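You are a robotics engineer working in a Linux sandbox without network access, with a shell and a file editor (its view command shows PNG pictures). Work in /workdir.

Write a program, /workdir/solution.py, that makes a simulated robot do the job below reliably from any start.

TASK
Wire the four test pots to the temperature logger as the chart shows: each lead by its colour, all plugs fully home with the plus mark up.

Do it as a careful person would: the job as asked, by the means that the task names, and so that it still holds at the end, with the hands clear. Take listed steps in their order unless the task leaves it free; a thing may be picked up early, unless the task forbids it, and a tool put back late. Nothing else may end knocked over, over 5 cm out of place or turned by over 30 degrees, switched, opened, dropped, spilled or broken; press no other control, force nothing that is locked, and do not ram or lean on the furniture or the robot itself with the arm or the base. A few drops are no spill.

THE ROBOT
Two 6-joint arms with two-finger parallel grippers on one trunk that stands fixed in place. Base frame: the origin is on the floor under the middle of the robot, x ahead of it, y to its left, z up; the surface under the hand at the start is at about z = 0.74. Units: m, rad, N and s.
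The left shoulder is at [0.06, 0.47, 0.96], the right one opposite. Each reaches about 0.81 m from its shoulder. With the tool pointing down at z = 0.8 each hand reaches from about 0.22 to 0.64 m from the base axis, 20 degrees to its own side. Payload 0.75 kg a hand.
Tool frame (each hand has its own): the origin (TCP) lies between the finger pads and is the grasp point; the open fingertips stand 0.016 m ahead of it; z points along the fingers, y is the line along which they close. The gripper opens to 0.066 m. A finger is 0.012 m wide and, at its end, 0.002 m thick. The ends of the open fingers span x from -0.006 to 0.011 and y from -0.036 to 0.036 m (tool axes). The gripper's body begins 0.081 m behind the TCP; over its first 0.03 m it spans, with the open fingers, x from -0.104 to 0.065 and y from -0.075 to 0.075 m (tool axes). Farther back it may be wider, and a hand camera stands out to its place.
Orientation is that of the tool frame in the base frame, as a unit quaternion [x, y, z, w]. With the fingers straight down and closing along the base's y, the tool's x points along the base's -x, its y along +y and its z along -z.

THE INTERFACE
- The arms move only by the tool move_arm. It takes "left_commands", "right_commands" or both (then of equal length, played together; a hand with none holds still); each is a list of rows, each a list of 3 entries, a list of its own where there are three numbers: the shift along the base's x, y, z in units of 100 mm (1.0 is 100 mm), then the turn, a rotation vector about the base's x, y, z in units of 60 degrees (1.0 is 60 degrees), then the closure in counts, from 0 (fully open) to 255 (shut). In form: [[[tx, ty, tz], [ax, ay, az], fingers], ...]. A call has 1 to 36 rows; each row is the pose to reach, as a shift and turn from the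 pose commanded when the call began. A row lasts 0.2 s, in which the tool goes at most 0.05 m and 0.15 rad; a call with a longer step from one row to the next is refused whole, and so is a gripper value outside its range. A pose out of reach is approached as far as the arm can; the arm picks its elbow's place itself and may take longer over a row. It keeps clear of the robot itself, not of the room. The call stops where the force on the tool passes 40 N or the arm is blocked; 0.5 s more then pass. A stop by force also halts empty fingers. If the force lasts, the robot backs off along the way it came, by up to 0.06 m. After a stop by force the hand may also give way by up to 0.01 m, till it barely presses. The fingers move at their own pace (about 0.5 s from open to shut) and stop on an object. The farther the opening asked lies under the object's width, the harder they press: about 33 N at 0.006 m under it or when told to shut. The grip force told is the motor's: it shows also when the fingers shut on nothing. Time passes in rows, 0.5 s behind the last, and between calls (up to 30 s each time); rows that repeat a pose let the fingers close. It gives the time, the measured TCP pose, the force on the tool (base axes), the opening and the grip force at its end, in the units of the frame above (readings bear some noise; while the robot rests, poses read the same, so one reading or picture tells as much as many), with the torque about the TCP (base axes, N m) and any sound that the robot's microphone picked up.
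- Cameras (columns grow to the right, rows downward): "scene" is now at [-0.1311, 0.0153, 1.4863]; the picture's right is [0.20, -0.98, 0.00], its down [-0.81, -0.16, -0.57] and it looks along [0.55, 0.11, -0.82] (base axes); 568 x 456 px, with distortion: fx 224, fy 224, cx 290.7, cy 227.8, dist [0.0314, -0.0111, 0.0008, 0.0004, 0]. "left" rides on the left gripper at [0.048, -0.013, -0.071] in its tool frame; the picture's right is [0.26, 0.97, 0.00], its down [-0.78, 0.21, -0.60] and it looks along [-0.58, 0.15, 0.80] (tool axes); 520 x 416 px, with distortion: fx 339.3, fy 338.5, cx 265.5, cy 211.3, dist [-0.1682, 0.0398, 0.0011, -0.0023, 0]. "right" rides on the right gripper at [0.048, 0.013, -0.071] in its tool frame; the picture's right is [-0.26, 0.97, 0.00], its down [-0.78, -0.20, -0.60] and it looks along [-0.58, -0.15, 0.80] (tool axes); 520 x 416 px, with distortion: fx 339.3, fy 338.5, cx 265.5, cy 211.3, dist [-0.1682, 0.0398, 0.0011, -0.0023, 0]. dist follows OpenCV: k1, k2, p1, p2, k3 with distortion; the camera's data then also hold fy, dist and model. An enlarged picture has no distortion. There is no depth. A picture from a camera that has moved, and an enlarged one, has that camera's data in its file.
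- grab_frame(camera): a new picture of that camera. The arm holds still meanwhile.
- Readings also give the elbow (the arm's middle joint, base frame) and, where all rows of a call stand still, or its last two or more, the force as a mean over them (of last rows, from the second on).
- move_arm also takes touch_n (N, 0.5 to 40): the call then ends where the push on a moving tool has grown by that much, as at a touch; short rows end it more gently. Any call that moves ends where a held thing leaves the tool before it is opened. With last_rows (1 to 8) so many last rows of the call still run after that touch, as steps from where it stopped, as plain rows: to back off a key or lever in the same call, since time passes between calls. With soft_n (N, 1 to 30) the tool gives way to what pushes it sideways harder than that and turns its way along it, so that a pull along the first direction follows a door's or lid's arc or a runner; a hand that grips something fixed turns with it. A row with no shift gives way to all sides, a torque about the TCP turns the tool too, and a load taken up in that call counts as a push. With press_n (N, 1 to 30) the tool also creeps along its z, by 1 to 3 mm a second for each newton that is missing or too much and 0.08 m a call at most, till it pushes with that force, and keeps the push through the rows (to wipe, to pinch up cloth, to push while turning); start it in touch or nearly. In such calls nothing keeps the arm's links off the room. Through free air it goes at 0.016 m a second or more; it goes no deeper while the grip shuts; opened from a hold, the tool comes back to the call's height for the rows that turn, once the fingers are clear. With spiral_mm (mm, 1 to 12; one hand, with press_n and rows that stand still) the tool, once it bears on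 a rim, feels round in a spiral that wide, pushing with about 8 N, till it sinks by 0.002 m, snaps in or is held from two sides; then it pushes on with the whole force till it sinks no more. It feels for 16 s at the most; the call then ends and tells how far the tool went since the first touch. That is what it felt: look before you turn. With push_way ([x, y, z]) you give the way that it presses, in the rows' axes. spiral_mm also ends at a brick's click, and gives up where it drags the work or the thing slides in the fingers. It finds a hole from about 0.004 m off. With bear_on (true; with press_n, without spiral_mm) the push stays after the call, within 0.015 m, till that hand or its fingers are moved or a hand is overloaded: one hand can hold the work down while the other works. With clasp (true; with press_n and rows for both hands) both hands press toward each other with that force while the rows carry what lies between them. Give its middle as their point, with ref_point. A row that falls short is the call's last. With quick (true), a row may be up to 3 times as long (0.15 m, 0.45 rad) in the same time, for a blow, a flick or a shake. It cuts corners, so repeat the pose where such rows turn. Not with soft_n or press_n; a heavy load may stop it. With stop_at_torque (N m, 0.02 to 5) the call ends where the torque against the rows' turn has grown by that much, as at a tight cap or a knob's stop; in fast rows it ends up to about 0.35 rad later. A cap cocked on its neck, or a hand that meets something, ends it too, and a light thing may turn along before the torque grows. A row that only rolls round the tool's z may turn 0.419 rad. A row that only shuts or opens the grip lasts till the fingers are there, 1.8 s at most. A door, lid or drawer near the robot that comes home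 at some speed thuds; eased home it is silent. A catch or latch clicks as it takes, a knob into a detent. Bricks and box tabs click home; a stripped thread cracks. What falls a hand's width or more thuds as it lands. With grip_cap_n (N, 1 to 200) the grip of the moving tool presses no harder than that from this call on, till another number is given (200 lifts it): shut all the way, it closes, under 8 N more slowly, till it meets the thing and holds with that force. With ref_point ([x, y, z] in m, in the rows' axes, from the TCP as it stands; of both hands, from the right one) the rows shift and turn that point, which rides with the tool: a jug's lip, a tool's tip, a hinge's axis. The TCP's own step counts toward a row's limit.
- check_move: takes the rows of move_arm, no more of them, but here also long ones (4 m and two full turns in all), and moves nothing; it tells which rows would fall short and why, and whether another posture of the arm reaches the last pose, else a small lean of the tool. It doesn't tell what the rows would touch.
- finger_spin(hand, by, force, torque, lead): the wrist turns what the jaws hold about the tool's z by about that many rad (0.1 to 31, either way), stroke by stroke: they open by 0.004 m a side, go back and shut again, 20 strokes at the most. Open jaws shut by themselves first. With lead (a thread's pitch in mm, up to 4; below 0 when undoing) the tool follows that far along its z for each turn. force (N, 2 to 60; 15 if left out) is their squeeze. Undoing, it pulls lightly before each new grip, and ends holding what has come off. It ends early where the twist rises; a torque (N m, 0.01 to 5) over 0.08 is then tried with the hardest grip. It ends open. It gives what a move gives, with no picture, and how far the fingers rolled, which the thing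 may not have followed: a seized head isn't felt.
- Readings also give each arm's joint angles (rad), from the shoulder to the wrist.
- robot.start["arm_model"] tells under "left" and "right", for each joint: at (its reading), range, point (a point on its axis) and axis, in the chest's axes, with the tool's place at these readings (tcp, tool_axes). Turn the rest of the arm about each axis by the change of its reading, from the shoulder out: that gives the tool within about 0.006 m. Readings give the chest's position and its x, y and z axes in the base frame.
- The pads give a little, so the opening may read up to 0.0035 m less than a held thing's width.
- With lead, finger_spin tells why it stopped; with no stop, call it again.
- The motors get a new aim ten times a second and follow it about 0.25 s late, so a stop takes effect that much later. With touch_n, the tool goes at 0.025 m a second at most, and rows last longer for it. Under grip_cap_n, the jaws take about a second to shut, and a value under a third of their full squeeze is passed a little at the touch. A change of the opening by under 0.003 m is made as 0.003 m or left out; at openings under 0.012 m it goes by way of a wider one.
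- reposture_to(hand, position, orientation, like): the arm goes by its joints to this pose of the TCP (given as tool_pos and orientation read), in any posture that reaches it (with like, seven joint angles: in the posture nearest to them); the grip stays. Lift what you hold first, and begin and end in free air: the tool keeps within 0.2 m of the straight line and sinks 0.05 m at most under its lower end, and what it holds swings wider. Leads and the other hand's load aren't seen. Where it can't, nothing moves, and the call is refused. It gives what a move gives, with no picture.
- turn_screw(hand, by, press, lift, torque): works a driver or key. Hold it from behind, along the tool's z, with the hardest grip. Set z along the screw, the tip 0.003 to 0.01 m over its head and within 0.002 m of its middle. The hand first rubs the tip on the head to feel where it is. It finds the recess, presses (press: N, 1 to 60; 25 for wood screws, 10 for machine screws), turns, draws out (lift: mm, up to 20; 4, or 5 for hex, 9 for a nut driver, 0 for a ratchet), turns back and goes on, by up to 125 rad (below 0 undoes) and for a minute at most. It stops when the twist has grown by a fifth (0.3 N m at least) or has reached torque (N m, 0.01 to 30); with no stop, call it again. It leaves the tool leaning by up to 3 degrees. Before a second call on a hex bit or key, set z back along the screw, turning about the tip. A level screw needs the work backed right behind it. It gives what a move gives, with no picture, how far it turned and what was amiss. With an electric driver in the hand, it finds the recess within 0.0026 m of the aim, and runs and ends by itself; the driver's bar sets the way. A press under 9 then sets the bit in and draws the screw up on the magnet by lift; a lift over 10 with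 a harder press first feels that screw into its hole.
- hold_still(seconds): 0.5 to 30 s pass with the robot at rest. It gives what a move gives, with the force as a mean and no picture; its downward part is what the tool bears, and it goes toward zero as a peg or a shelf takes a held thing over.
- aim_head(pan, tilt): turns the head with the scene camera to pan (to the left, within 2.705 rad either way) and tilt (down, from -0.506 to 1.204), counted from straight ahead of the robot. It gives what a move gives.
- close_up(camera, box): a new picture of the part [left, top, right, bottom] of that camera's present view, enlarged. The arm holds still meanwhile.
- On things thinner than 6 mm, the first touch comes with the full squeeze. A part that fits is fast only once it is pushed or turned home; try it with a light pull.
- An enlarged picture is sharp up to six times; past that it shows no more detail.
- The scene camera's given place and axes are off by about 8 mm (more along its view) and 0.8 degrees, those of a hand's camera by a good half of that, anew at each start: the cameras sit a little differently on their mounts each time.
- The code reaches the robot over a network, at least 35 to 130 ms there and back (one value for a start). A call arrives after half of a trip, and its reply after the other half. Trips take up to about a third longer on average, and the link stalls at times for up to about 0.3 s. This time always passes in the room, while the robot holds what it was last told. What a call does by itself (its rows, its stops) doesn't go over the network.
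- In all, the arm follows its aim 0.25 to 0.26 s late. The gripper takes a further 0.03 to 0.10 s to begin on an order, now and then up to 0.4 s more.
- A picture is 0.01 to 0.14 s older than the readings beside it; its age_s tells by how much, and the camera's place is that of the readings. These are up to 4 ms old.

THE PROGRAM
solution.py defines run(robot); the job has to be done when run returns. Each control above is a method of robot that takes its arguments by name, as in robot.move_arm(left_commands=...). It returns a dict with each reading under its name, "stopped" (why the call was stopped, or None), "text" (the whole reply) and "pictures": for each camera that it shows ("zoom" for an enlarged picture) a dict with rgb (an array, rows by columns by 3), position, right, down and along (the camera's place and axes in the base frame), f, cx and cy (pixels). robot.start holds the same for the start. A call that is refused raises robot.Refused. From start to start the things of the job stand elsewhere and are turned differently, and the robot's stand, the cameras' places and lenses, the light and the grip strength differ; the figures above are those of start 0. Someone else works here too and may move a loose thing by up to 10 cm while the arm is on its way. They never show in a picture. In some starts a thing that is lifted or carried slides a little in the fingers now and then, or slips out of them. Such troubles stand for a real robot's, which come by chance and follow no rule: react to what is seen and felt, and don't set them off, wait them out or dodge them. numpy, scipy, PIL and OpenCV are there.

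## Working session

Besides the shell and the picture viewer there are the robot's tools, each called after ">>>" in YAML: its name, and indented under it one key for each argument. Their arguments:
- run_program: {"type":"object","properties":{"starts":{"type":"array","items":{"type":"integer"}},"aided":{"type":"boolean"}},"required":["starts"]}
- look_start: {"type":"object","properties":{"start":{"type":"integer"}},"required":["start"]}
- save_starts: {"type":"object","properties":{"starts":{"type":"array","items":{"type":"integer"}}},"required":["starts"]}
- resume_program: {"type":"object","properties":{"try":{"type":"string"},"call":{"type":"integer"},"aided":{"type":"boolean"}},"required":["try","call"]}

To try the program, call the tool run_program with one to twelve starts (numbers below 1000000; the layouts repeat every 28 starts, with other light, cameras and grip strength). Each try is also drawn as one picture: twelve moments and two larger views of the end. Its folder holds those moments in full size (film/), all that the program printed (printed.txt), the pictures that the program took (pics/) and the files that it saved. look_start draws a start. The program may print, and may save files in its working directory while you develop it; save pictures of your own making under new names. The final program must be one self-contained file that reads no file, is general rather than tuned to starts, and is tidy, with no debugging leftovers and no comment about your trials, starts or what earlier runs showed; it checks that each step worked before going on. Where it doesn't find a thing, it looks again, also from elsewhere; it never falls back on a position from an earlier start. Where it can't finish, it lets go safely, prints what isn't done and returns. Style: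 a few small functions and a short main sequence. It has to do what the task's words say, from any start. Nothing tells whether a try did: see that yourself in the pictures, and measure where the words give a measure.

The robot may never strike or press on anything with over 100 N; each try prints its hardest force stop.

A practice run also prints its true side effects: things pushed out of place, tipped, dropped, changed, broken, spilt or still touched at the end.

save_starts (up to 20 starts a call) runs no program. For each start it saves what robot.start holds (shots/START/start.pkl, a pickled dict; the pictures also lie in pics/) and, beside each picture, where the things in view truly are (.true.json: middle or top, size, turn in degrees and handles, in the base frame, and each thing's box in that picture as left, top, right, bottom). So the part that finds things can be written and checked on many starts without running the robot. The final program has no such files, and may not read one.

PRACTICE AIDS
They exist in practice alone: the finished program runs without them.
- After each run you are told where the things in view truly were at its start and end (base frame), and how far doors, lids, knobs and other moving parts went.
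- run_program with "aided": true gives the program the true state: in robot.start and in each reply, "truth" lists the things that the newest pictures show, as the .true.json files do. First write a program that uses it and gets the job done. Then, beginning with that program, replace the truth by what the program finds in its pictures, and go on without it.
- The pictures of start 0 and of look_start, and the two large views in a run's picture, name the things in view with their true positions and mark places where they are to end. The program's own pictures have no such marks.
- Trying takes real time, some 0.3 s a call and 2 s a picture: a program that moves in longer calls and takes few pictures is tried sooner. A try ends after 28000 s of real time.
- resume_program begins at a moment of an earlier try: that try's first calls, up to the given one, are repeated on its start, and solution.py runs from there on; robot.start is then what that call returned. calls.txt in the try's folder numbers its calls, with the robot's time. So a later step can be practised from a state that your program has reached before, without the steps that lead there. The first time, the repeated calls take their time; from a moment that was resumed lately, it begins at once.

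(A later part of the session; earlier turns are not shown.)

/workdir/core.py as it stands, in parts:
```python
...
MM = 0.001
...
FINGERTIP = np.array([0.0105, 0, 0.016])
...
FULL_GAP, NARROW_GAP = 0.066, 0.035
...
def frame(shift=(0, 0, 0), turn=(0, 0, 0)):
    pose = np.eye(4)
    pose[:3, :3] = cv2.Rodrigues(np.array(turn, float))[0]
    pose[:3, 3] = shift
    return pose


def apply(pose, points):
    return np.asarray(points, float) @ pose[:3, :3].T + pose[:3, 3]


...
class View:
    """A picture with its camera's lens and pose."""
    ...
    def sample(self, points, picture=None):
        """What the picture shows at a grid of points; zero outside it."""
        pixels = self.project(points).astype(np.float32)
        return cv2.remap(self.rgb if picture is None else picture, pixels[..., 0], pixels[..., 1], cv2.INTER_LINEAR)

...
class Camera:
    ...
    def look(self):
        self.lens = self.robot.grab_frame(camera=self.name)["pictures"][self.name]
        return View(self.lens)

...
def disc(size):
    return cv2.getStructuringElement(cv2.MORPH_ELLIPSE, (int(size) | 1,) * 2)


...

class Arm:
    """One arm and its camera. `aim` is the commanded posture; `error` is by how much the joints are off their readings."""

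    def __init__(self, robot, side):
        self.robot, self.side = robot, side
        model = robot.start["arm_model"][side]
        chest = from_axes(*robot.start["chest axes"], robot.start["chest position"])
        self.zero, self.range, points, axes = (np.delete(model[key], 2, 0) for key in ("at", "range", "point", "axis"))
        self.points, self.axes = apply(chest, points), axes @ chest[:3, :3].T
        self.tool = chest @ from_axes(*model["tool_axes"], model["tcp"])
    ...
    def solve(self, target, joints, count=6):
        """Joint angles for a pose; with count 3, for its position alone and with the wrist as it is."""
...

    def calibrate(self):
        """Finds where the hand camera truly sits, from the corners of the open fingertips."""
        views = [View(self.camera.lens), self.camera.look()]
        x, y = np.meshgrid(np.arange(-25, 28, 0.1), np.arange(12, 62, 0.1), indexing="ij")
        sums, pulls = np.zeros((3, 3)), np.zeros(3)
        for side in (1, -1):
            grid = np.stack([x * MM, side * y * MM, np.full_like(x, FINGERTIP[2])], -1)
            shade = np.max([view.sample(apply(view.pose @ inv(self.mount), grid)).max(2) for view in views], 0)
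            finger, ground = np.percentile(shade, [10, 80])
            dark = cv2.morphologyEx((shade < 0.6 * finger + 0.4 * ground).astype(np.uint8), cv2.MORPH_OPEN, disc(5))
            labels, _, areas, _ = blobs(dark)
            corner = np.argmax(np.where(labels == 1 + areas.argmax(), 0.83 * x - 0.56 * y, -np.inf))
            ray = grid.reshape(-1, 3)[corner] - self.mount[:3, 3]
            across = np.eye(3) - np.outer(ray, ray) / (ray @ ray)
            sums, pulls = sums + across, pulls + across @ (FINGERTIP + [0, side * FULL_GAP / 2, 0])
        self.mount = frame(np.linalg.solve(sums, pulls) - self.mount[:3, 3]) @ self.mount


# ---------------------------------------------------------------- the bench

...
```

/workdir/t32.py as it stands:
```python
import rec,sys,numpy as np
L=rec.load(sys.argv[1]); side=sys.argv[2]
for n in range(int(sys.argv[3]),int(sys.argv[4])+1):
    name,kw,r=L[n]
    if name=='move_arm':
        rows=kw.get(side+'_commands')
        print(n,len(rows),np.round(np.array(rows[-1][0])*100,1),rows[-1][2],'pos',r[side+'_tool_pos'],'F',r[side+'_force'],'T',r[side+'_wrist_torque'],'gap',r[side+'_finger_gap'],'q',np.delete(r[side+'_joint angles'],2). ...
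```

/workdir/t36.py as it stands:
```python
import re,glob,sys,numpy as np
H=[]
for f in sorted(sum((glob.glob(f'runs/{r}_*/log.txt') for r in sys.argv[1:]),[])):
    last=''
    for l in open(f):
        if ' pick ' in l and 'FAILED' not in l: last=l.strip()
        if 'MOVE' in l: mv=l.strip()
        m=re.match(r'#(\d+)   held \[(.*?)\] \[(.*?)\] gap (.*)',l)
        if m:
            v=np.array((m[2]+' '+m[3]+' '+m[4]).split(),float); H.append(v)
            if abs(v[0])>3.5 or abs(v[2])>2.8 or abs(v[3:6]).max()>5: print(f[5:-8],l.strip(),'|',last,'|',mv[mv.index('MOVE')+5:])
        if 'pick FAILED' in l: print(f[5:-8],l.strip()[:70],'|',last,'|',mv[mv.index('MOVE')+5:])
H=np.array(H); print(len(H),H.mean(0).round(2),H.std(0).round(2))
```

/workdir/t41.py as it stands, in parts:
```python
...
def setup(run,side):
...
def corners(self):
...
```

View /workdir/v/b.png

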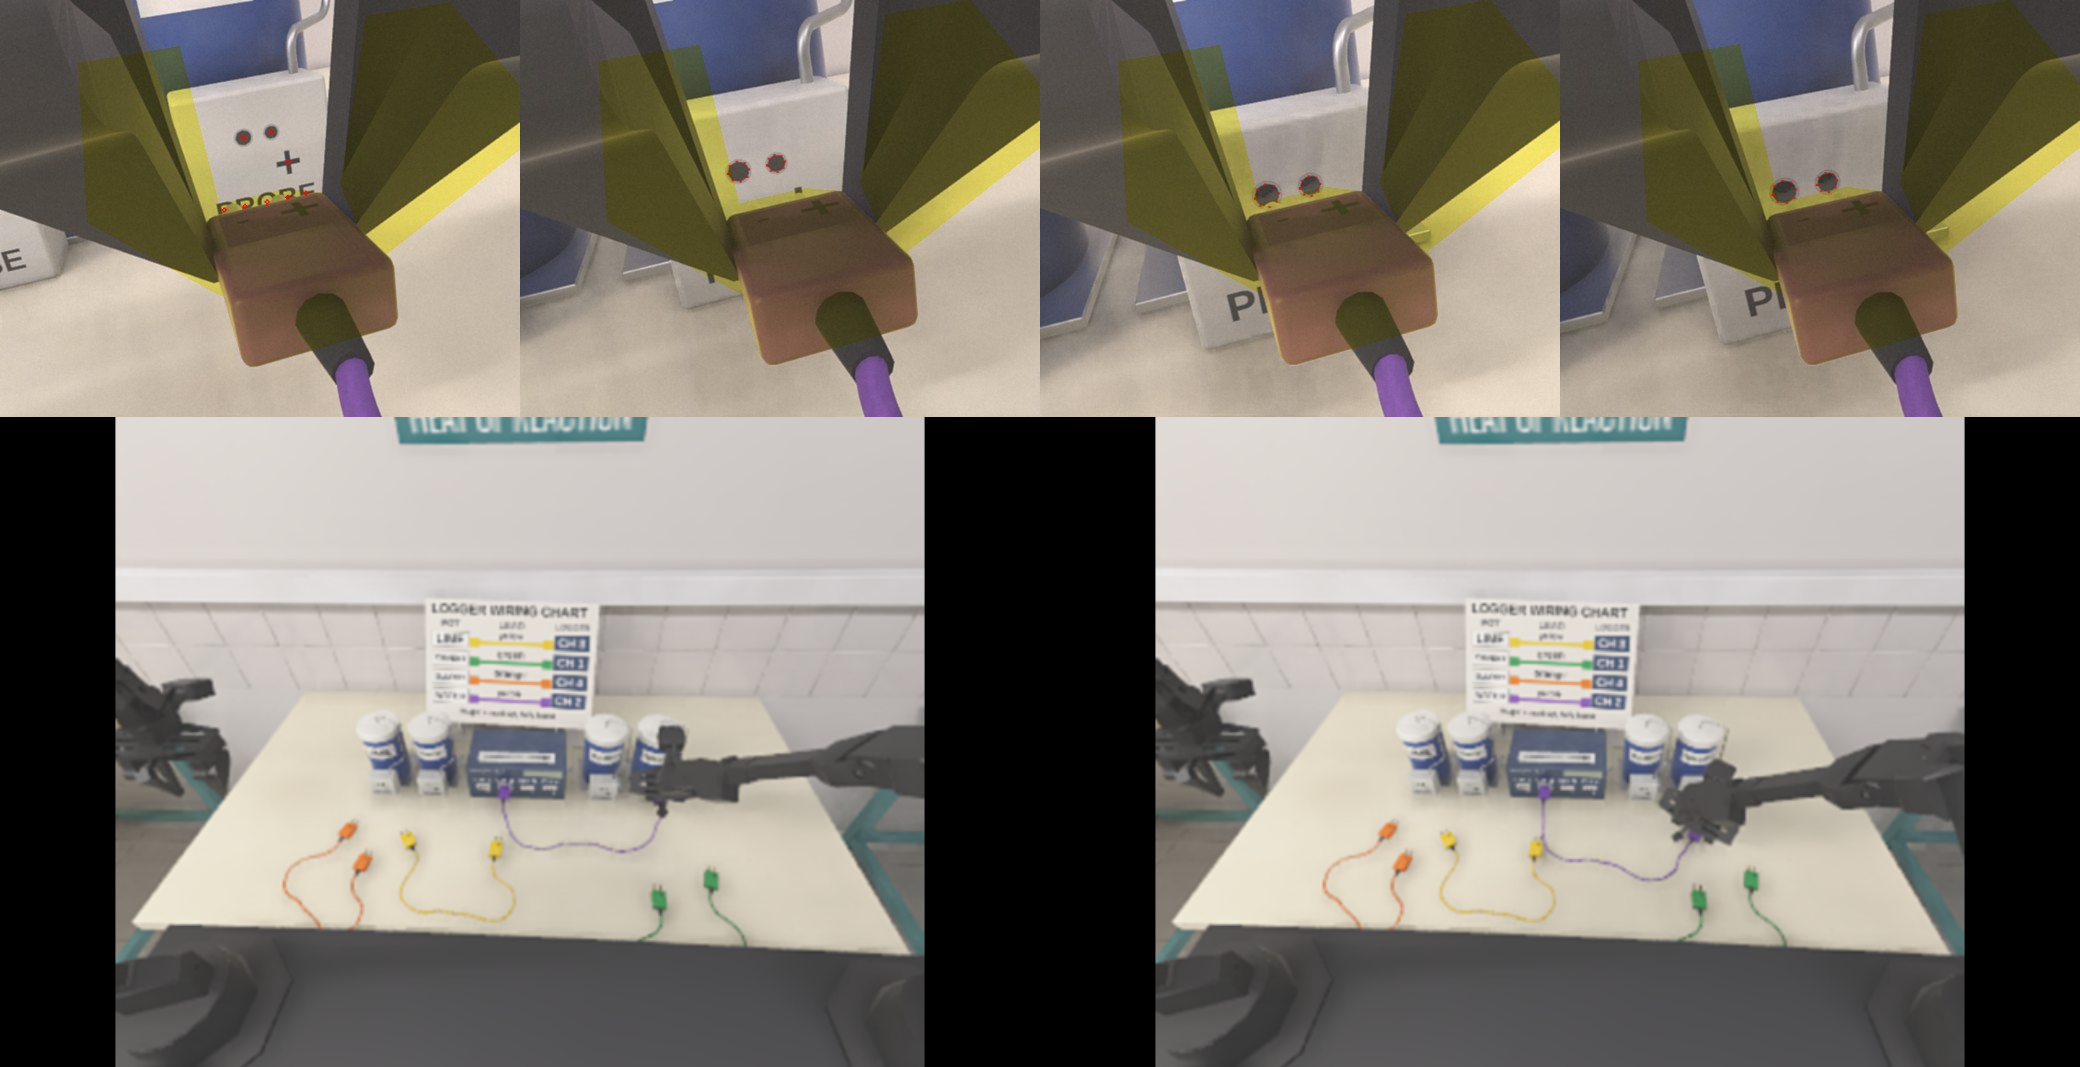

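```bash
cd /workdir && cp core.py core_i.py && python3 - <<'E'
s=open('core.py').read()
old=s[s.index('    def calibrate(self):'):s.index('# ---------------------------------------------------------------- the bench')]
new='''    def calibrate(self):
        """Finds where the hand camera truly sits, from the corners of the open fingertips."""
        views = [View(self.camera.lens), self.camera.look()]
        sums, pulls = np.zeros((3, 3)), np.zeros(3)
        for side in (1, -1):
            ray = finger_corner(views, self.mount, side) - self.mount[:3, 3]
            across = np.eye(3) - np.outer(ray, ray) / (ray @ ray)
            sums, pulls = sums + across, pulls + across @ (FINGERTIP + [0, side * FULL_GAP / 2, 0])
        self.mount = frame(np.linalg.solve(sums, pulls) - self.mount[:3, 3]) @ self.mount


'''
s=s.replace(old,new)
s=s.replace('''class Arm:
''','''def finger_corner(views, mount, side):
    """Where in the tool frame an open fingertip's corner seems to be, from pictures with different backgrounds."""
    x, y = np.meshgrid(np.arange(-25, 28, 0.1), np.arange(12, 62, 0.1), indexing="ij")
    grid = np.stack([x * MM, side * y * MM, np.full_like(x, FINGERTIP[2])], -1)
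    shade = np.max([view.sample(apply(view.pose @ inv(mount), grid)).max(2) for view in views], 0)
    finger, ground = np.percentile(shade, [10, 80])
    dark = cv2.morphologyEx((shade < 0.65 * finger + 0.35 * ground).astype(np.float32), cv2.MORPH_OPEN, disc(5))
    u, v = np.mgrid[-70:71, -70:71]
    wedge = (v > 0) & (u < -0.38 * v)
    fit = cv2.filter2D(dark, -1, wedge / wedge.sum() - ~wedge / (~wedge).sum())
    near = norm(grid - grid[np.unravel_index(fit.argmax(), fit.shape)], axis=2) < 1.2 * MM
    return grid.reshape(-1, 3)[np.argmax(0.83 * x - 0.56 * y + 50 * dark + 100 * near)]


class Arm:
''')
open('core.py','w').write(s)
E
cat > t42.py <<'E'
import glob,os,t41,core,numpy as np,cv2
from core import *
np.set_printoptions(precision=1,suppress=True)
tiles=[]
for run in sorted(os.path.basename(os.path.dirname(f)) for f in glob.glob('runs/*/rec.pkl')):
    for side in ('left','right'):
        try: a=t41.setup(run,side)
        except Exception as e: continue
        l0=a.camera.lens; im,cs=t41.corners(a); a.camera.lens=l0
        views=[View(l0),a.camera.look()]; a.camera.lens=l0
        new=[finger_corner(views,a.mount,s)*1000 for s in (1,-1)]
        a.calibrate(); m=a.given_mount
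        res=[np.cross(FINGERTIP+[0,s*FULL_GAP/2,0]-a.mount[:3,3],(c/1000-m[:3,3])/norm(c/1000-m[:3,3]))*1000 for s,c in zip((1,-1),new)]
        d=np.abs(np.array(new)-cs).max(); r=norm(res)
        tiles.append((d,r))
        if d>0.35 or r>0.45: print(run,side,'diff',(np.array(new)-cs)[:,:2].ravel(),'res %.2f'%r,(a.mount-m)[:3,3]*1000)
print(len(tiles),np.percentile(tiles,[50,90,100],axis=0).round(2).tolist())
E
python3 t42.py
```

```text
007_start24 left diff [ 0.   0.1  0.  -0.1] res 0.58 [ 3.1 -1.4 -0.1]
016_start7 right diff [-0.1  0.  -2.   2.7] res 0.14 [-2.8  0.1 -3.1]
017_start14 left diff [-0.1 -0.1  0.   0. ] res 0.53 [ 5.9  0.1 -3.6]
017_start17 right diff [-0.1 -0.1 -2.4  3.1] res 0.14 [ 6.7  0.8 -6.6]
017_start19 right diff [-0.1  0.  -6.8  9.1] res 0.07 [ 6.6  2.3 -4.6]
017_start21 right diff [0. 0. 0. 0.] res 0.54 [ 3.   1.  -3.6]
018_start24 left diff [ 0.   0.  -0.1  0.1] res 0.52 [ 3.2 -1.4 -0.2]
020_start35 right diff [0.  0.1 0.  0. ] res 0.61 [-0.5 -2.5  5. ]
020_start46 left diff [ 0.   0.2 -0.1  0. ] res 0.48 [-2.   3.1 -3.7]
021_start78 right diff [ 0.   0.1 -0.3  0.1] res 0.86 [-0.9 -3.1 -1. ]
022_start78 right diff [ 0.   0.1 -0.3  0.1] res 0.86 [-0.9 -3.1 -1. ]
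023_start78 right diff [ 0.   0.1 -0.3  0.1] res 0.86 [-0.9 -3.1 -1. ]
025_start78 right diff [ 0.   0.1 -0.3  0.1] res 0.86 [-0.9 -3.1 -1. ]
026_start65 left diff [ 0.   0.1 -0.1  0.1] res 0.52 [  6.4  -1.8 -13.2]
026_start65 right diff [-0.1  0.  -1.6  1. ] res 1.43 [-2.  -1.4  3.6]
027_start86 right diff [ 0.   0.   0.  -0.1] res 0.67 [-2.2  1.2 -1.4]
027_start93 right diff [ 0.   0.1 -0.2 -1.7] res 0.25 [ 1.3 -0.8  2.4]
027_start94 left diff [0.  0.1 0.  0. ] res 0.48 [-2.6  6.1 -4.1]
029_start284 left diff [ 0.   0.1  0.  -0.1] res 0.58 [ 4.2  2.  -1. ]
029_start296 right diff [ 0.   0.  -5.1  0.5] res 0.13 [3.  5.1 0.8]
029_start297 right diff [ 0.   0.1 -4.9  1.6] res 0.18 [-0.4 -1.8  5.6]
029_start307 right diff [ 0.   0.  -9.8  4. ] res 0.18 [3.3 3.7 2.9]
030_start323 right diff [-0.1  0.   1.4  0.5] res 1.66 [-1.1  1.1 -1.2]
030_start325 right diff [-0.1  0.  -5.   7.3] res 0.19 [ 8.9  0.1 -2.3]
030_start326 right diff [ 0.   0.   0.  -0.1] res 0.73 [ 0.9 -7.6  4.6]
030_start335 right diff [ 0.   0.1 -0.9 -1.7] res 0.64 [ 0.7 -1.8  0.6]
230 [[0.1, 0.18], [0.1, 0.39], [9.8, 1.66]]
```

```bash
cd /workdir && python3 - <<'E'
import t41,cv2,numpy as np
from core import *
rows=[]
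for run,side in (('026_start65','right'),('030_start323','right'),('021_start78','right'),('030_start326','right')):
    a=t41.setup(run,side); l0=a.camera.lens; im,cs=t41.corners(a); views=[View(l0),a.camera.look()]
    for k,s in enumerate((1,-1)):
        c=finger_corner(views,a.mount,s)*1000; cv2.circle(im,(int(k*500+(c[1]*s-12)*10),int((c[0]+25)*10)),4,(255,0,0),1)
    rows.append(im)
cv2.imwrite('v/a.png',np.vstack([np.hstack(rows[:2]),np.hstack(rows[2:])]))
E
```

```text
(no output)
```

View /workdir/v/a.png

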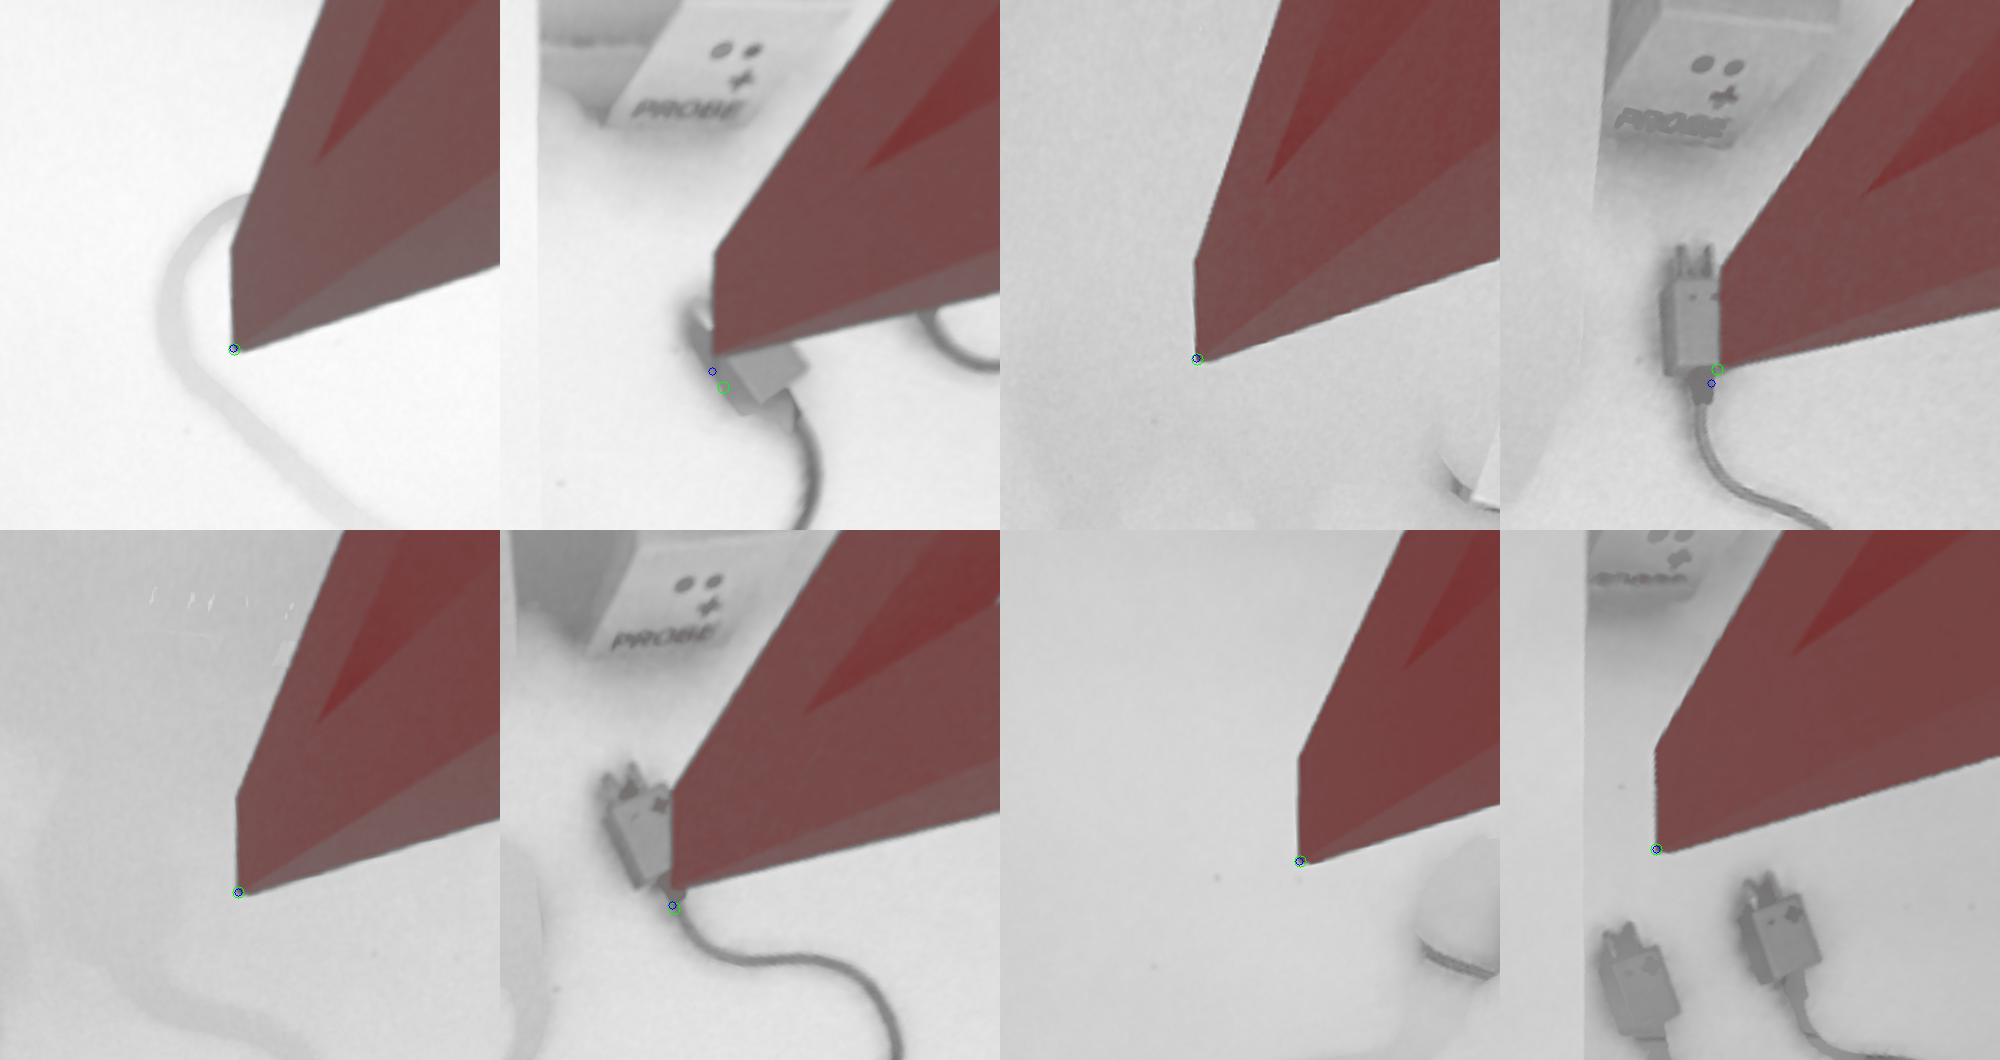

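```bash
cd /workdir && for s in 326 331 332; do echo == $s; grep -B9 -A6 -m1 FAILED runs/030_start$s/log.txt | cut -c1-190; done; python3 t36.py 030
```

```text
== 326
#421    holes [-0.7 -0.1 -1.8] at [-28.8  -0.2   1.3] [-0.   0.  -0.2]
#423    holes [-0.3 -0.  -0.3] at [-22.   -0.3   0.9] [-0.  -0.1 -0.1]
#431   entered [-10.7   0.1  -0.9] [0.1 0.1 0.2] [-11.8  17.    2.1] held [-0.8  0.  -0.5] [-1.4  1.  -1. ] q [0.89, -0.67, 0.98]
#432    push 3.5 [-9.4  0.4 -1.2] [0.  0.1 0.1] [-5.3  0.2  0.7] 
#433    push 7.0 [-8.2  0.3 -1.5] [ 0.2  0.1 -0. ] [-7.6 -0.1 -0.6] 
#434    push 10.5 [-4.9  0.2 -1.5] [ 0.4 -0.1 -0.4] [-20.2  12.2   0. ] 
#435    push 14.0 [-3.5 -0.  -1.5] [ 0.3 -0.  -0.4] [-27.   14.5   2.2] 
#436    push 17.5 [-2.3 -0.2 -1.7] [ 0.6 -0.1 -0.2] [-31.6  14.3   0.8] 
#437    push 21.0 [-2.1 -0.3 -1.8] [ 0.7 -0.1 -0.3] [-28.3   5.4   2. ] 
#438 send FAILED the left arm stopped in row 2 (left hand): the force on the tool passed its limit at 40 N (the readings are from after the stop); the commanded pose is now the measured one
#438 push FAILED the left arm stopped in row 2 (left hand): the force on the tool passed its limit at 40 N (the readings are from after the stop); the commanded pose is now the measured one
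#439    push 28.0 [ 1.4 -0.5 -1.9] [ 0.8 -0.3 -0.4] [-28.4   6.2  -3.6] snap
#439  HOME
#440 send FAILED the left arm stopped in row 1 (left hand): the force on the tool passed its limit at 40 N (the readings are from after the stop); the commanded pose is now the measured one
#447 PLAN [p<y,p<o] n2 c3.2 gL>* gR>*
#447 MOVE green pot 2 from [368.  42.] 20 to socket
== 331
#38   put [-0.9 -1.6 -2.5] [-0.   0.4  0.5] [-4.  -3.7  2.7]
#45 PLAN [g<p] n16 c23.7 pL>30,-2 yR>* oR>30,26 oL>35,32 yL>* pL>* gL>44,-24 gL>39,-2 gR>44,-8 gL>* gR>* pR>* oR>30,2 oL>30,10 oR>* oL>*
#45 MOVE purple CH 2 from [450.  34.] 20 to [302. -20.]
#45  pick left purple 22 tip 1.0
#47    plug [ 3.2 -1.8  0.3] -2 q [1.03, -0.43, 1.16]
#49    plug [-0.2  0.2 -0.6] 0 q [1.01, -0.41, 1.1]
#52    plug [-0.7 -0.3  0.6] 0 q [1.03, -0.42, 1.07]
#53    creep 0 [ 1.   0.  -0.8] [ 1.   0.  -0.8] [-9.7 14.5  2.5]
#58    creep 5 [  1.    0.  -12.8] [ 0.1  0.8 -2.5] [-10.5   9.3  11.1]
#59 send FAILED the left arm stopped in row 1 (left hand): the force on the tool passed its limit at 40 N (the readings are from after the stop); the commanded pose is now the measured one
#59 pick FAILED the left arm stopped in row 1 (left hand): the force on the tool passed its limit at 40 N (the readings are from after the stop); the commanded pose is now the measured one
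#66 PLAN [g<p] n16 c23.9 pL>39,-6 yR>* oR>30,26 oL>35,32 yL>* pL>* gL>44,-24 gL>39,-2 gR>44,-8 gL>* gR>* pR>* oR>30,2 oL>30,10 oR>* oL>*
#66 MOVE purple CH 2 from [450.  34.] 20 to [392. -60.]
#66  pick right purple 30 tip 1.0
#68    plug [-1.9 -0.9 -3.3] 1 q [1.11, -0.46, 0.79]
#70    plug [-0.3  0.3 -0.1] 0 q [1.08, -0.44, 0.75]
== 332
#521    push 21.0 [-9.1 -2.3 -3.8] [-0.   0.3  0.1] [-30.6  -2.1   5.3] 
#522    push 24.5 [-8.8 -2.2 -3.9] [ 0.3  0.4 -0.4] [-37.3   1.6   4.2] 
#523    push 28.0 [-7.  -2.  -3.2] [-0.1  0.1  0. ] [-36.6   1.2   4. ] 
#524    push 31.5 [6.  3.9 2.5] [-0.1 -0.7  0.4] [-29.7   2.    3.4] 
#524   draw_out
#525    push -1.0 [ 1.1 -1.4  2.7] [-0.4 -0.3 -0.4] [-3.7  3.2 -2.1] 
#526    push -3.0 [-3.5 -4.2  1.2] [-0.5 -0.3 -0.3] [ 6.1 -4.9 -4.4] 
#527    push -5.0 [-8.4 -5.  -1.5] [-0.4  0.1 -0.5] [ 5.9 -4.  -4.1] 
#528    push -7.0 [-17.6  -5.1  -6.7] [ 0.   0.6 -0.5] [ 7.2 -5.6 -5.2] 
#531 sight_held FAILED the green plug's outline is unclear
#531   draw_out
#532 plug_in FAILED the green plug's outline is unclear
#537    creep 4 [  1.    0.7 -17.4] [-2.4  3.6 -2.7] [ 0.1 -2.7  7.8]
#537   put [ 2.8 -4.1  3. ] [-1.2 -1.4 -0.7] [ 0.1 -2.7  7.8]
#544 PLAN [y<g,o<g,p<y] n5 c10.4 gL>* oR>31,-0 gR>*(3.4) oL>* oR>*
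#544 MOVE green pot 2 from [315. 245.] 30 to socket
030_start310 #146 pick FAILED the purple plug is not where it was | #144  pick left purple 26 tip 1.0 | purple CH 2 from [387.   9.] 40 to socket
030_start310 #155 pick FAILED the purple plug is not where it was | #153  pick left purple 22 tip 1.0 | purple CH 2 from [387.   9.] 40 to socket
030_start310 #164 pick FAILED the purple plug is not where it was | #162  pick left purple 30 tip 1.0 | purple CH 2 from [387.   9.] 40 to socket
030_start310 #173 pick FAILED the purple plug is not where it was | #171  pick left purple 33 tip 1.0 | purple CH 2 from [387.   9.] 40 to socket
030_start310 #182 pick FAILED the purple plug is not where it was | #180  pick left purple 26 tip 1.0 | purple CH 2 from [387.   9.] 40 to socket
030_start310 #191 pick FAILED the purple plug is not where it was | #189  pick left purple 22 tip 1.0 | purple CH 2 from [387.   9.] 40 to socket
030_start310 #200 pick FAILED the purple plug is not where it was | #198  pick left purple 36 tip 1.0 | purple CH 2 from [387.   9.] 40 to socket
030_start310 #209 pick FAILED the purple plug is not where it was | #207  pick left purple 30 tip 1.0 | purple CH 2 from [387.   9.] 40 to socket
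030_start310 #245 pick FAILED the purple plug is not where it was | #243  pick left purple 22 tip 1.0 | purple CH 2 from [335.  31.] 50 to socket
030_start310 #254 pick FAILED the purple plug is not where it was | #252  pick left purple 26 tip 1.0 | purple CH 2 from [335.  31.] 50 to socket
030_start310 #263 pick FAILED the purple plug is not where it was | #261  pick left purple 22 tip 1.0 | purple CH 2 from [337.  27.] 40 to socket
030_start310 #272 pick FAILED the purple plug is not where it was | #270  pick left purple 26 tip 1.0 | purple CH 2 from [335.  31.] 50 to socket
030_start310 #281 pick FAILED the purple plug is not where it was | #279  pick left purple 22 tip 1.0 | purple CH 2 from [337.  27.] 40 to socket
030_start310 #313 pick FAILED the purple plug is not where it was | #311  pick left purple 26 tip 1.0 | purple CH 2 from [379.  49.] 40 to socket
030_start310 #322 pick FAILED the purple plug is not where it was | #320  pick left purple 22 tip 1.0 | purple CH 2 from [379.  49.] 40 to socket
030_start310 #331 pick FAILED the purple plug is not where it was | #329  pick left purple 30 tip 1.0 | purple CH 2 from [379.  49.] 40 to socket
030_start310 #340 pick FAILED the purple plug is not where it was | #338  pick left purple 33 tip 1.0 | purple CH 2 from [379.  49.] 40 to socket
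030_start310 #349 pick FAILED the purple plug is not where it was | #347  pick left purple 36 tip 1.0 | purple CH 2 from [379.  49.] 40 to socket
030_start310 #358 pick FAILED the purple plug is not where it was | #356  pick left purple 26 tip 1.0 | purple CH 2 from [379.  49.] 40 to socket
030_start310 #367 pick FAILED the purple plug is not where it was | #365  pick left purple 22 tip 1.0 | purple CH 2 from [379.  49.] 40 to socket
030_start310 #376 pick FAILED the purple plug is not where it was | #374  pick left purple 30 tip 1.0 | purple CH 2 from [379.  49.] 40 to socket
030_start310 #414 pick FAILED the purple plug is not where it was | #412  pick left purple 22 tip 1.0 | purple CH 2 from [352. -10.] 20 to socket
030_start310 #423 pick FAILED the purple plug is not where it was | #421  pick left purple 26 tip 1.0 | purple CH 2 from [352. -10.] 20 to socket
030_start310 #432 pick FAILED the purple plug is not where it was | #430  pick left purple 22 tip 1.0 | purple CH 2 from [352. -10.] 20 to socket
030_start310 #441 pick FAILED the purple plug is not where it was | #439  pick left purple 26 tip 1.0 | purple CH 2 from [352. -10.] 20 to socket
030_start310 #450 pick FAILED the purple plug is not where it was | #448  pick left purple 30 tip 1.0 | purple CH 2 from [352. -10.] 20 to socket
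030_start310 #459 pick FAILED the purple plug is not where it was | #457  pick left purple 22 tip 1.0 | purple CH 2 from [352. -10.] 20 to socket
030_start310 #519 pick FAILED the purple plug is not where it was | #517  pick left purple 26 tip 1.0 | purple CH 2 from [428.  22.] 20 to socket
030_start310 #528 pick FAILED the purple plug is not where it was | #526  pick left purple 30 tip 1.0 | purple CH 2 from [428.  22.] 20 to socket
030_start310 #537 pick FAILED the purple plug is not where it was | #535  pick left purple 22 tip 1.0 | purple CH 2 from [428.  22.] 20 to socket
030_start310 #546 pick FAILED the purple plug is not where it was | #544  pick left purple 33 tip 1.0 | purple CH 2 from [428.  22.] 20 to socket
030_start310 #555 pick FAILED the purple plug is not where it was | #553  pick left purple 36 tip 1.0 | purple CH 2 from [428.  22.] 20 to socket
030_start310 #564 pick FAILED the purple plug is not where it was | #562  pick left purple 26 tip 1.0 | purple CH 2 from [428.  22.] 20 to socket
030_start310 #573 pick FAILED the purple plug is not where it was | #571  pick left purple 22 tip 1.0 | purple CH 2 from [428.  22.] 20 to socket
030_start310 #582 pick FAILED the purple plug is not where it was | #580  pick left purple 30 tip 1.0 | purple CH 2 from [428.  22.] 20 to socket
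030_start325 #59 pick FAILED the fingers hold the green plug too high up | #45  pick right green 22 tip 1.0 | green pot 2 from [ 469. -247.] -10 to [295. -60.]
030_start325 #83   held [-3.1  1.7 -4.9] [-0.6  0.1  0.3] gap 0.0239 | #69  pick right green 30 tip 1.0 | green CH 1 from [ 459. -317.] -10 to [ 340. -320.]
030_start325 #110 pick FAILED the fingers hold the green plug too high up | #95  pick right green 26 tip 1.0 | green pot 2 from [ 441. -249.] -10 to [340. -40.]
030_start325 #226 pick FAILED the fingers hold the green plug too high up | #213  pick right green 22 tip 1.0 | green pot 2 from [ 443. -242.] 0 to [ 295. -140.]
030_start325 #249 pick FAILED the fingers hold the green plug too high up | #236  pick right green 18 tip 1.0 | green pot 2 from [ 439. -240.] 0 to [ 295. -180.]
030_start325 #274   held [-3.8  2.2 -5.5] [0.  0.3 4.4] gap 0.0243 | #259  pick right green 30 tip 1.0 | green pot 2 from [ 439. -236.] 0 to [ 295. -220.]
030_start325 #304   held [-0.8  1.9 -5.1] [-0.8  0.8  1.1] gap 0.0239 | #286  pick right purple 33 tip 1.0 | purple pot 4 from [437.  -7.] -10 to socket
030_start325 #514 pick FAILED the right arm stopped in row 1 (right hand): the forc | #499  pick right purple 26 tip 1.0 | purple pot 4 from [ 439. -249.] -40 to socket
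030_start325 #534 pick FAILED the right arm stopped in row 1 (right hand): the forc | #521  pick right purple 22 tip 1.0 | purple pot 4 from [ 439. -249.] -40 to socket
030_start325 #555   held [ 0.4  1.6 -6.1] [-0.1  1.9  1.8] gap 0.0241 | #541  pick right purple 30 tip 1.0 | purple pot 4 from [ 443. -243.] -30 to socket
030_start325 #765   held [-0.3  1.7 -4.5] [-0.7  3.9 -1.6] gap 0.0239 | #751  pick right purple 36 tip 1.0 | purple pot 4 from [ 445. -241.] -30 to socket
030_start325 #979   held [ 0.1  1.5 -6.7] [-0.6  3.6 -2.8] gap 0.0241 | #963  pick right purple 26 tip 1.0 | purple pot 4 from [ 441. -247.] -30 to socket
030_start325 #1182 pick FAILED the fingers hold the purple plug too high up | #1168  pick right purple 22 tip 1.0 | purple pot 4 from [ 417. -257.] -30 to socket
030_start325 #1207   held [ 1.6  1.5 -6.9] [-4.9  5.2 -2.2] gap 0.0244 | #1192  pick right purple 30 tip 1.0 | purple pot 4 from [ 415. -251.] -30 to socket
030_start325 #1239 pick FAILED the fingers hold the purple plug too high up | #1226  pick right purple 18 tip 1.0 | purple pot 4 from [ 408. -220.] -20 to [ 385. -100.]
030_start331 #59 pick FAILED the left arm stopped in row 1 (left hand): the force o | #45  pick left purple 22 tip 1.0 | purple CH 2 from [450.  34.] 20 to [302. -20.]
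154 [-0.2   0.2  -0.71 -0.17 -0.06  0.05  0.02] [1.08 0.72 1.23 0.7  1.27 1.44 0.  ]
```

```bash
cd /workdir && awk -F'[# ]' '$2>=478 && $2<=600' runs/030_start332/log.txt | cut -c1-170; python3 t32.py 030_start331 left 52 60; ls runs/030_start332/ov | awk -F'[a-z]' '$1>=478 && $1<=560' | tr '\n' ' '
```

```text
#478    holes none at [-22.6  -1.2   1.4] [-0.4 -0.3 -0.3]
#487   entered [-11.7  -0.5  -0.7] [-0.5  0.3 -0.2] [-10.9   5.2   3.2] held [-2.5  0.3 -0.8] [ 0.3  0.4 -0.2] q [1.89, -0.63, 0.49]
#488    push 3.5 [-11.3  -0.6  -0.6] [0.  0.4 0.1] [-13.2   3.7   2.9] 
#489    push 7.0 [-11.2  -0.8  -0.6] [0.1 0.4 0.2] [-17.9   5.5   5.9] 
#490    push 10.5 [-11.1  -0.7  -0.7] [0.3 0.5 0. ] [-20.9   4.9   3.3] 
#491    push 14.0 [-11.1  -1.   -0.9] [0.1 0.5 0.3] [-20.7  -2.4   6.2] 
#492    push 17.5 [-11.   -1.1  -1. ] [0.2 0.5 0.2] [-24.   -2.4   2.9] 
#493    push 21.0 [-10.8  -1.1  -1.1] [ 0.4  0.6 -0.2] [-29.7  -0.9   3.7] 
#494    push 24.5 [-10.3  -1.1  -1.2] [0.2 0.5 0.1] [-31.9  -1.9   3.7] 
#495    push 28.0 [-8.5 -1.5 -0.5] [ 0.4  0.1 -0.2] [-34.4  -2.9   1.9] 
#496    push 31.5 [-6.8 -1.7 -0.4] [ 0.1 -0.  -0.6] [-31.6  -4.6   3.4] 
#496   draw_out
#497    push -1.0 [-10.1  -1.1  -1.7] [ 0.1  0.2 -0.1] [ 7.4 -5.3 -7. ] 
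#498    push -3.0 [-15.9  -1.7  -4.1] [ 0.3  0.4 -0.1] [ 8.1 -6.2 -4.4] 
#499    push -5.0 [-22.5  -3.6  -5.2] [ 0.3  0.8 -0.4] [ 8.4 -5.7 -6.8] 
#502    holes [-0.6  0.1  0.1] at [-46.5   0.9  -2. ] [0.8 4.  0.5]
#504    holes [-0.4  0.2  0.4] at [-29.9  -1.4   2.8] [-0.4 -0.1  0. ]
#506    holes [-0.5 -0.1  0.2] at [-23.6   2.6  -0.3] [ 0.4 -0.1  0.3]
#515   entered [-10.2   0.1  -0.6] [0.5 0.2 0.4] [-6.8  4.3  1.9] held [-7.4  0.4 -1.4] [0.9 4.4 0.6] q [1.92, -0.82, 0.47]
#516    push 3.5 [-10.   -0.6  -2.5] [0.5 0.4 0.1] [-15.3   5.7   5.6] 
#517    push 7.0 [-9.9 -1.1 -3.1] [0.3 0.5 0.2] [-17.6   1.4   6.9] 
#518    push 10.5 [-9.8 -1.7 -3.2] [0.1 0.4 0.2] [-19.4   1.1   7.8] 
#519    push 14.0 [-9.7 -1.8 -3.4] [-0.1  0.4  0.4] [-23.1  -1.    5.5] 
#520    push 17.5 [-9.6 -1.8 -3.6] [ 0.2  0.4 -0. ] [-29.7   1.1   6.2] 
#521    push 21.0 [-9.1 -2.3 -3.8] [-0.   0.3  0.1] [-30.6  -2.1   5.3] 
#522    push 24.5 [-8.8 -2.2 -3.9] [ 0.3  0.4 -0.4] [-37.3   1.6   4.2] 
#523    push 28.0 [-7.  -2.  -3.2] [-0.1  0.1  0. ] [-36.6   1.2   4. ] 
#524    push 31.5 [6.  3.9 2.5] [-0.1 -0.7  0.4] [-29.7   2.    3.4] 
#524   draw_out
#525    push -1.0 [ 1.1 -1.4  2.7] [-0.4 -0.3 -0.4] [-3.7  3.2 -2.1] 
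#526    push -3.0 [-3.5 -4.2  1.2] [-0.5 -0.3 -0.3] [ 6.1 -4.9 -4.4] 
#527    push -5.0 [-8.4 -5.  -1.5] [-0.4  0.1 -0.5] [ 5.9 -4.  -4.1] 
#528    push -7.0 [-17.6  -5.1  -6.7] [ 0.   0.6 -0.5] [ 7.2 -5.6 -5.2] 
#531 sight_held FAILED the green plug's outline is unclear
#531   draw_out
#532 plug_in FAILED the green plug's outline is unclear
#537    creep 4 [  1.    0.7 -17.4] [-2.4  3.6 -2.7] [ 0.1 -2.7  7.8]
#537   put [ 2.8 -4.1  3. ] [-1.2 -1.4 -0.7] [ 0.1 -2.7  7.8]
#544 PLAN [y<g,o<g,p<y] n5 c10.4 gL>* oR>31,-0 gR>*(3.4) oL>* oR>*
#544 MOVE green pot 2 from [315. 245.] 30 to socket
#544  pick left green 22 tip 1.0
#546    plug [ 8.1 -3.8  2.1] 1 q [2.27, -0.62, 0.75]
#548    plug [-2.8  0.8 -1.4] 0 q [2.24, -0.65, 0.67]
#551    plug [-1.3 -0.6  0.9] 0 q [2.26, -0.69, 0.63]
#553    creep 1 [-0.2 -1.4 -1.6] [-0.9 -0.5 -0.2] [-3.8  4.6  3.9]
#556    creep 3 [ -0.9  -0.5 -12.2] [-0.4  2.  -1.2] [-2.1  1.1 12. ]
#558   held [-1.6  0.5  0.1] [-0.2 -2.7  0.8] gap 0.0238
#558  plug_in pot 2
#560    sock 8 [-1.9 -3.5  1.3] [ 1.3 -0.9 -0.9] at [-88.7 -11.7  -4.6] [-1.7  1.9  0.9]
#562    holes [ 1.4 -1.2 -0.5] at [-64.6   1.2  -1. ] [ 0.2  0.1 -0.3]
#564    holes [ 1.2 -0.3 -0.7] at [-40.6  -1.3   1.5] [-0.4 -0.2  0.4]
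#566    holes [ 0.7 -0.2 -0.2] at [-30.3  -0.5  -0.1] [-0.1 -0.2 -0.1]
#568    holes [ 0.1 -0.1 -0.1] at [-22.8   1.3  -0.1] [ 0.2 -0.2  0. ]
#577   entered [-10.8  -0.4   0.4] [0.3 0.7 0.1] [-12.9   2.7   5.3] held [-1.6  0.5  0.1] [-0.1 -2.8  0.9] q [2.07, -0.33, 0.4]
#578    push 3.5 [-8.5 -0.6  0.2] [0.1 0.3 0.1] [-10.4   2.3   5.3] 
#579    push 7.0 [-6.6 -0.3  0.2] [ 0.   0.4 -0.2] [-14.8   1.5   3.7] 
#580    push 10.5 [-5.4 -0.2 -0. ] [ 0.2  0.4 -0.3] [-21.    0.2   4.2] 
#581    push 14.0 [-1.6 -0.5  0.2] [-0.   0.2 -0.4] [-16.7  -1.2   2.8] snap
#581  HOME
#588 PLAN [y<g,o<g,p<y] n3 c8.8 gR>*(4.3) oR>* oL>*
#588 MOVE green CH 1 from [400. 204.] 20 to socket hemmed
#588  pick left green 26 tip 4.5
#590    plug [ 1.8  3.2 -4. ] 0 q [2.03, -0.7, 0.72]
#592    plug [-0.8 -0.1  0.7] 0 q [2.02, -0.75, 0.65]
#595    plug [-0.2 -0.2  0.8] 0 q [2.03, -0.77, 0.63]
#598    creep 2 [-1.8 -0.2 -3.5] [0.4 0.1 0. ] [ 1.4 -1.1  3.2]
53 3 [-0.8 -2.8 -3.4] 120 pos [0.4476, 0.0424, 0.7675] F [-9.7, 14.5, 2.5] T [-0.19, -0.11, -0.08] gap 0.0349 q [0.953, 0.988, 0.998, -0.391, 1.108, 1.48] None 
54 1 [ 0.6  0.1 -8. ] 120 pos [0.4472, 0.0433, 0.7603] F [-8.5, 11.3, 3.6] T [0.22, 0.18, 0.08] gap 0.0349 q [0.953, 1.002, 0.993, -0.391, 1.105, 1.484] None 
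55 1 [ 1.3 -0.8 -5.6] 120 pos [0.4482, 0.0423, 0.7571] F [-12.7, 14.0, 6.9] T [0.2, 0.2, 0.08] gap 0.0355 q [0.951, 1.012, 0.983, -0.391, 1.101, 1.485] None 
56 1 [ 0.4  0.2 -2.5] 120 pos [0.4486, 0.0418, 0.7571] F [-10.7, 13.0, 9.1] T [0.28, 0.24, 0.15] gap 0.0356 q [0.951, 1.014, 0.981, -0.391, 1.101, 1.485] None 
57 1 [-0.   0.7 -2.5] 120 pos [0.4485, 0.0417, 0.7571] F [-9.6, 8.0, 12.4] T [0.45, 0.39, 0.2] gap 0.0362 q [0.951, 1.014, 0.981, -0.391, 1.1, 1.485] None 
58 1 [-0.  -0.   2.5] 120 pos [0.4485, 0.0417, 0.7571] F [-10.5, 9.3, 11.1] T [0.13, 0.21, -0.01] gap 0.0362 q [0.951, 1.014, 0.981, -0.391, 1.1, 1.485] None 
59 1 [0. 0. 0.] 255 pos [0.4488, 0.0422, 0.757] F [-5.4, 7.4, 0.0] T [-0.22, -0.05, -0.11] gap 0.0238 q [0.951, 1.014, 0.981, -0.393, 1.103, 1.48] STOP 
60 2 [0. 0. 0.] 255 pos [0.4486, 0.0426, 0.7571] F [0.1, 1.0, -0.4] T [0.11, -0.01, 0.02] gap 0.0241 q [0.951, 1.014, 0.979, -0.393, 1.105, 1.484] None 
478holesfail.jpg 478plug.jpg 502holes.jpg 502plug.jpg 504holes.jpg 504plug.jpg 506holes.jpg 506plug.jpg 531plugfail.jpg 544map.jpg 546plug.jpg 548plug.jpg 551plug.jpg 558plug.jpg 560plug.jpg 560sock.jpg 
```

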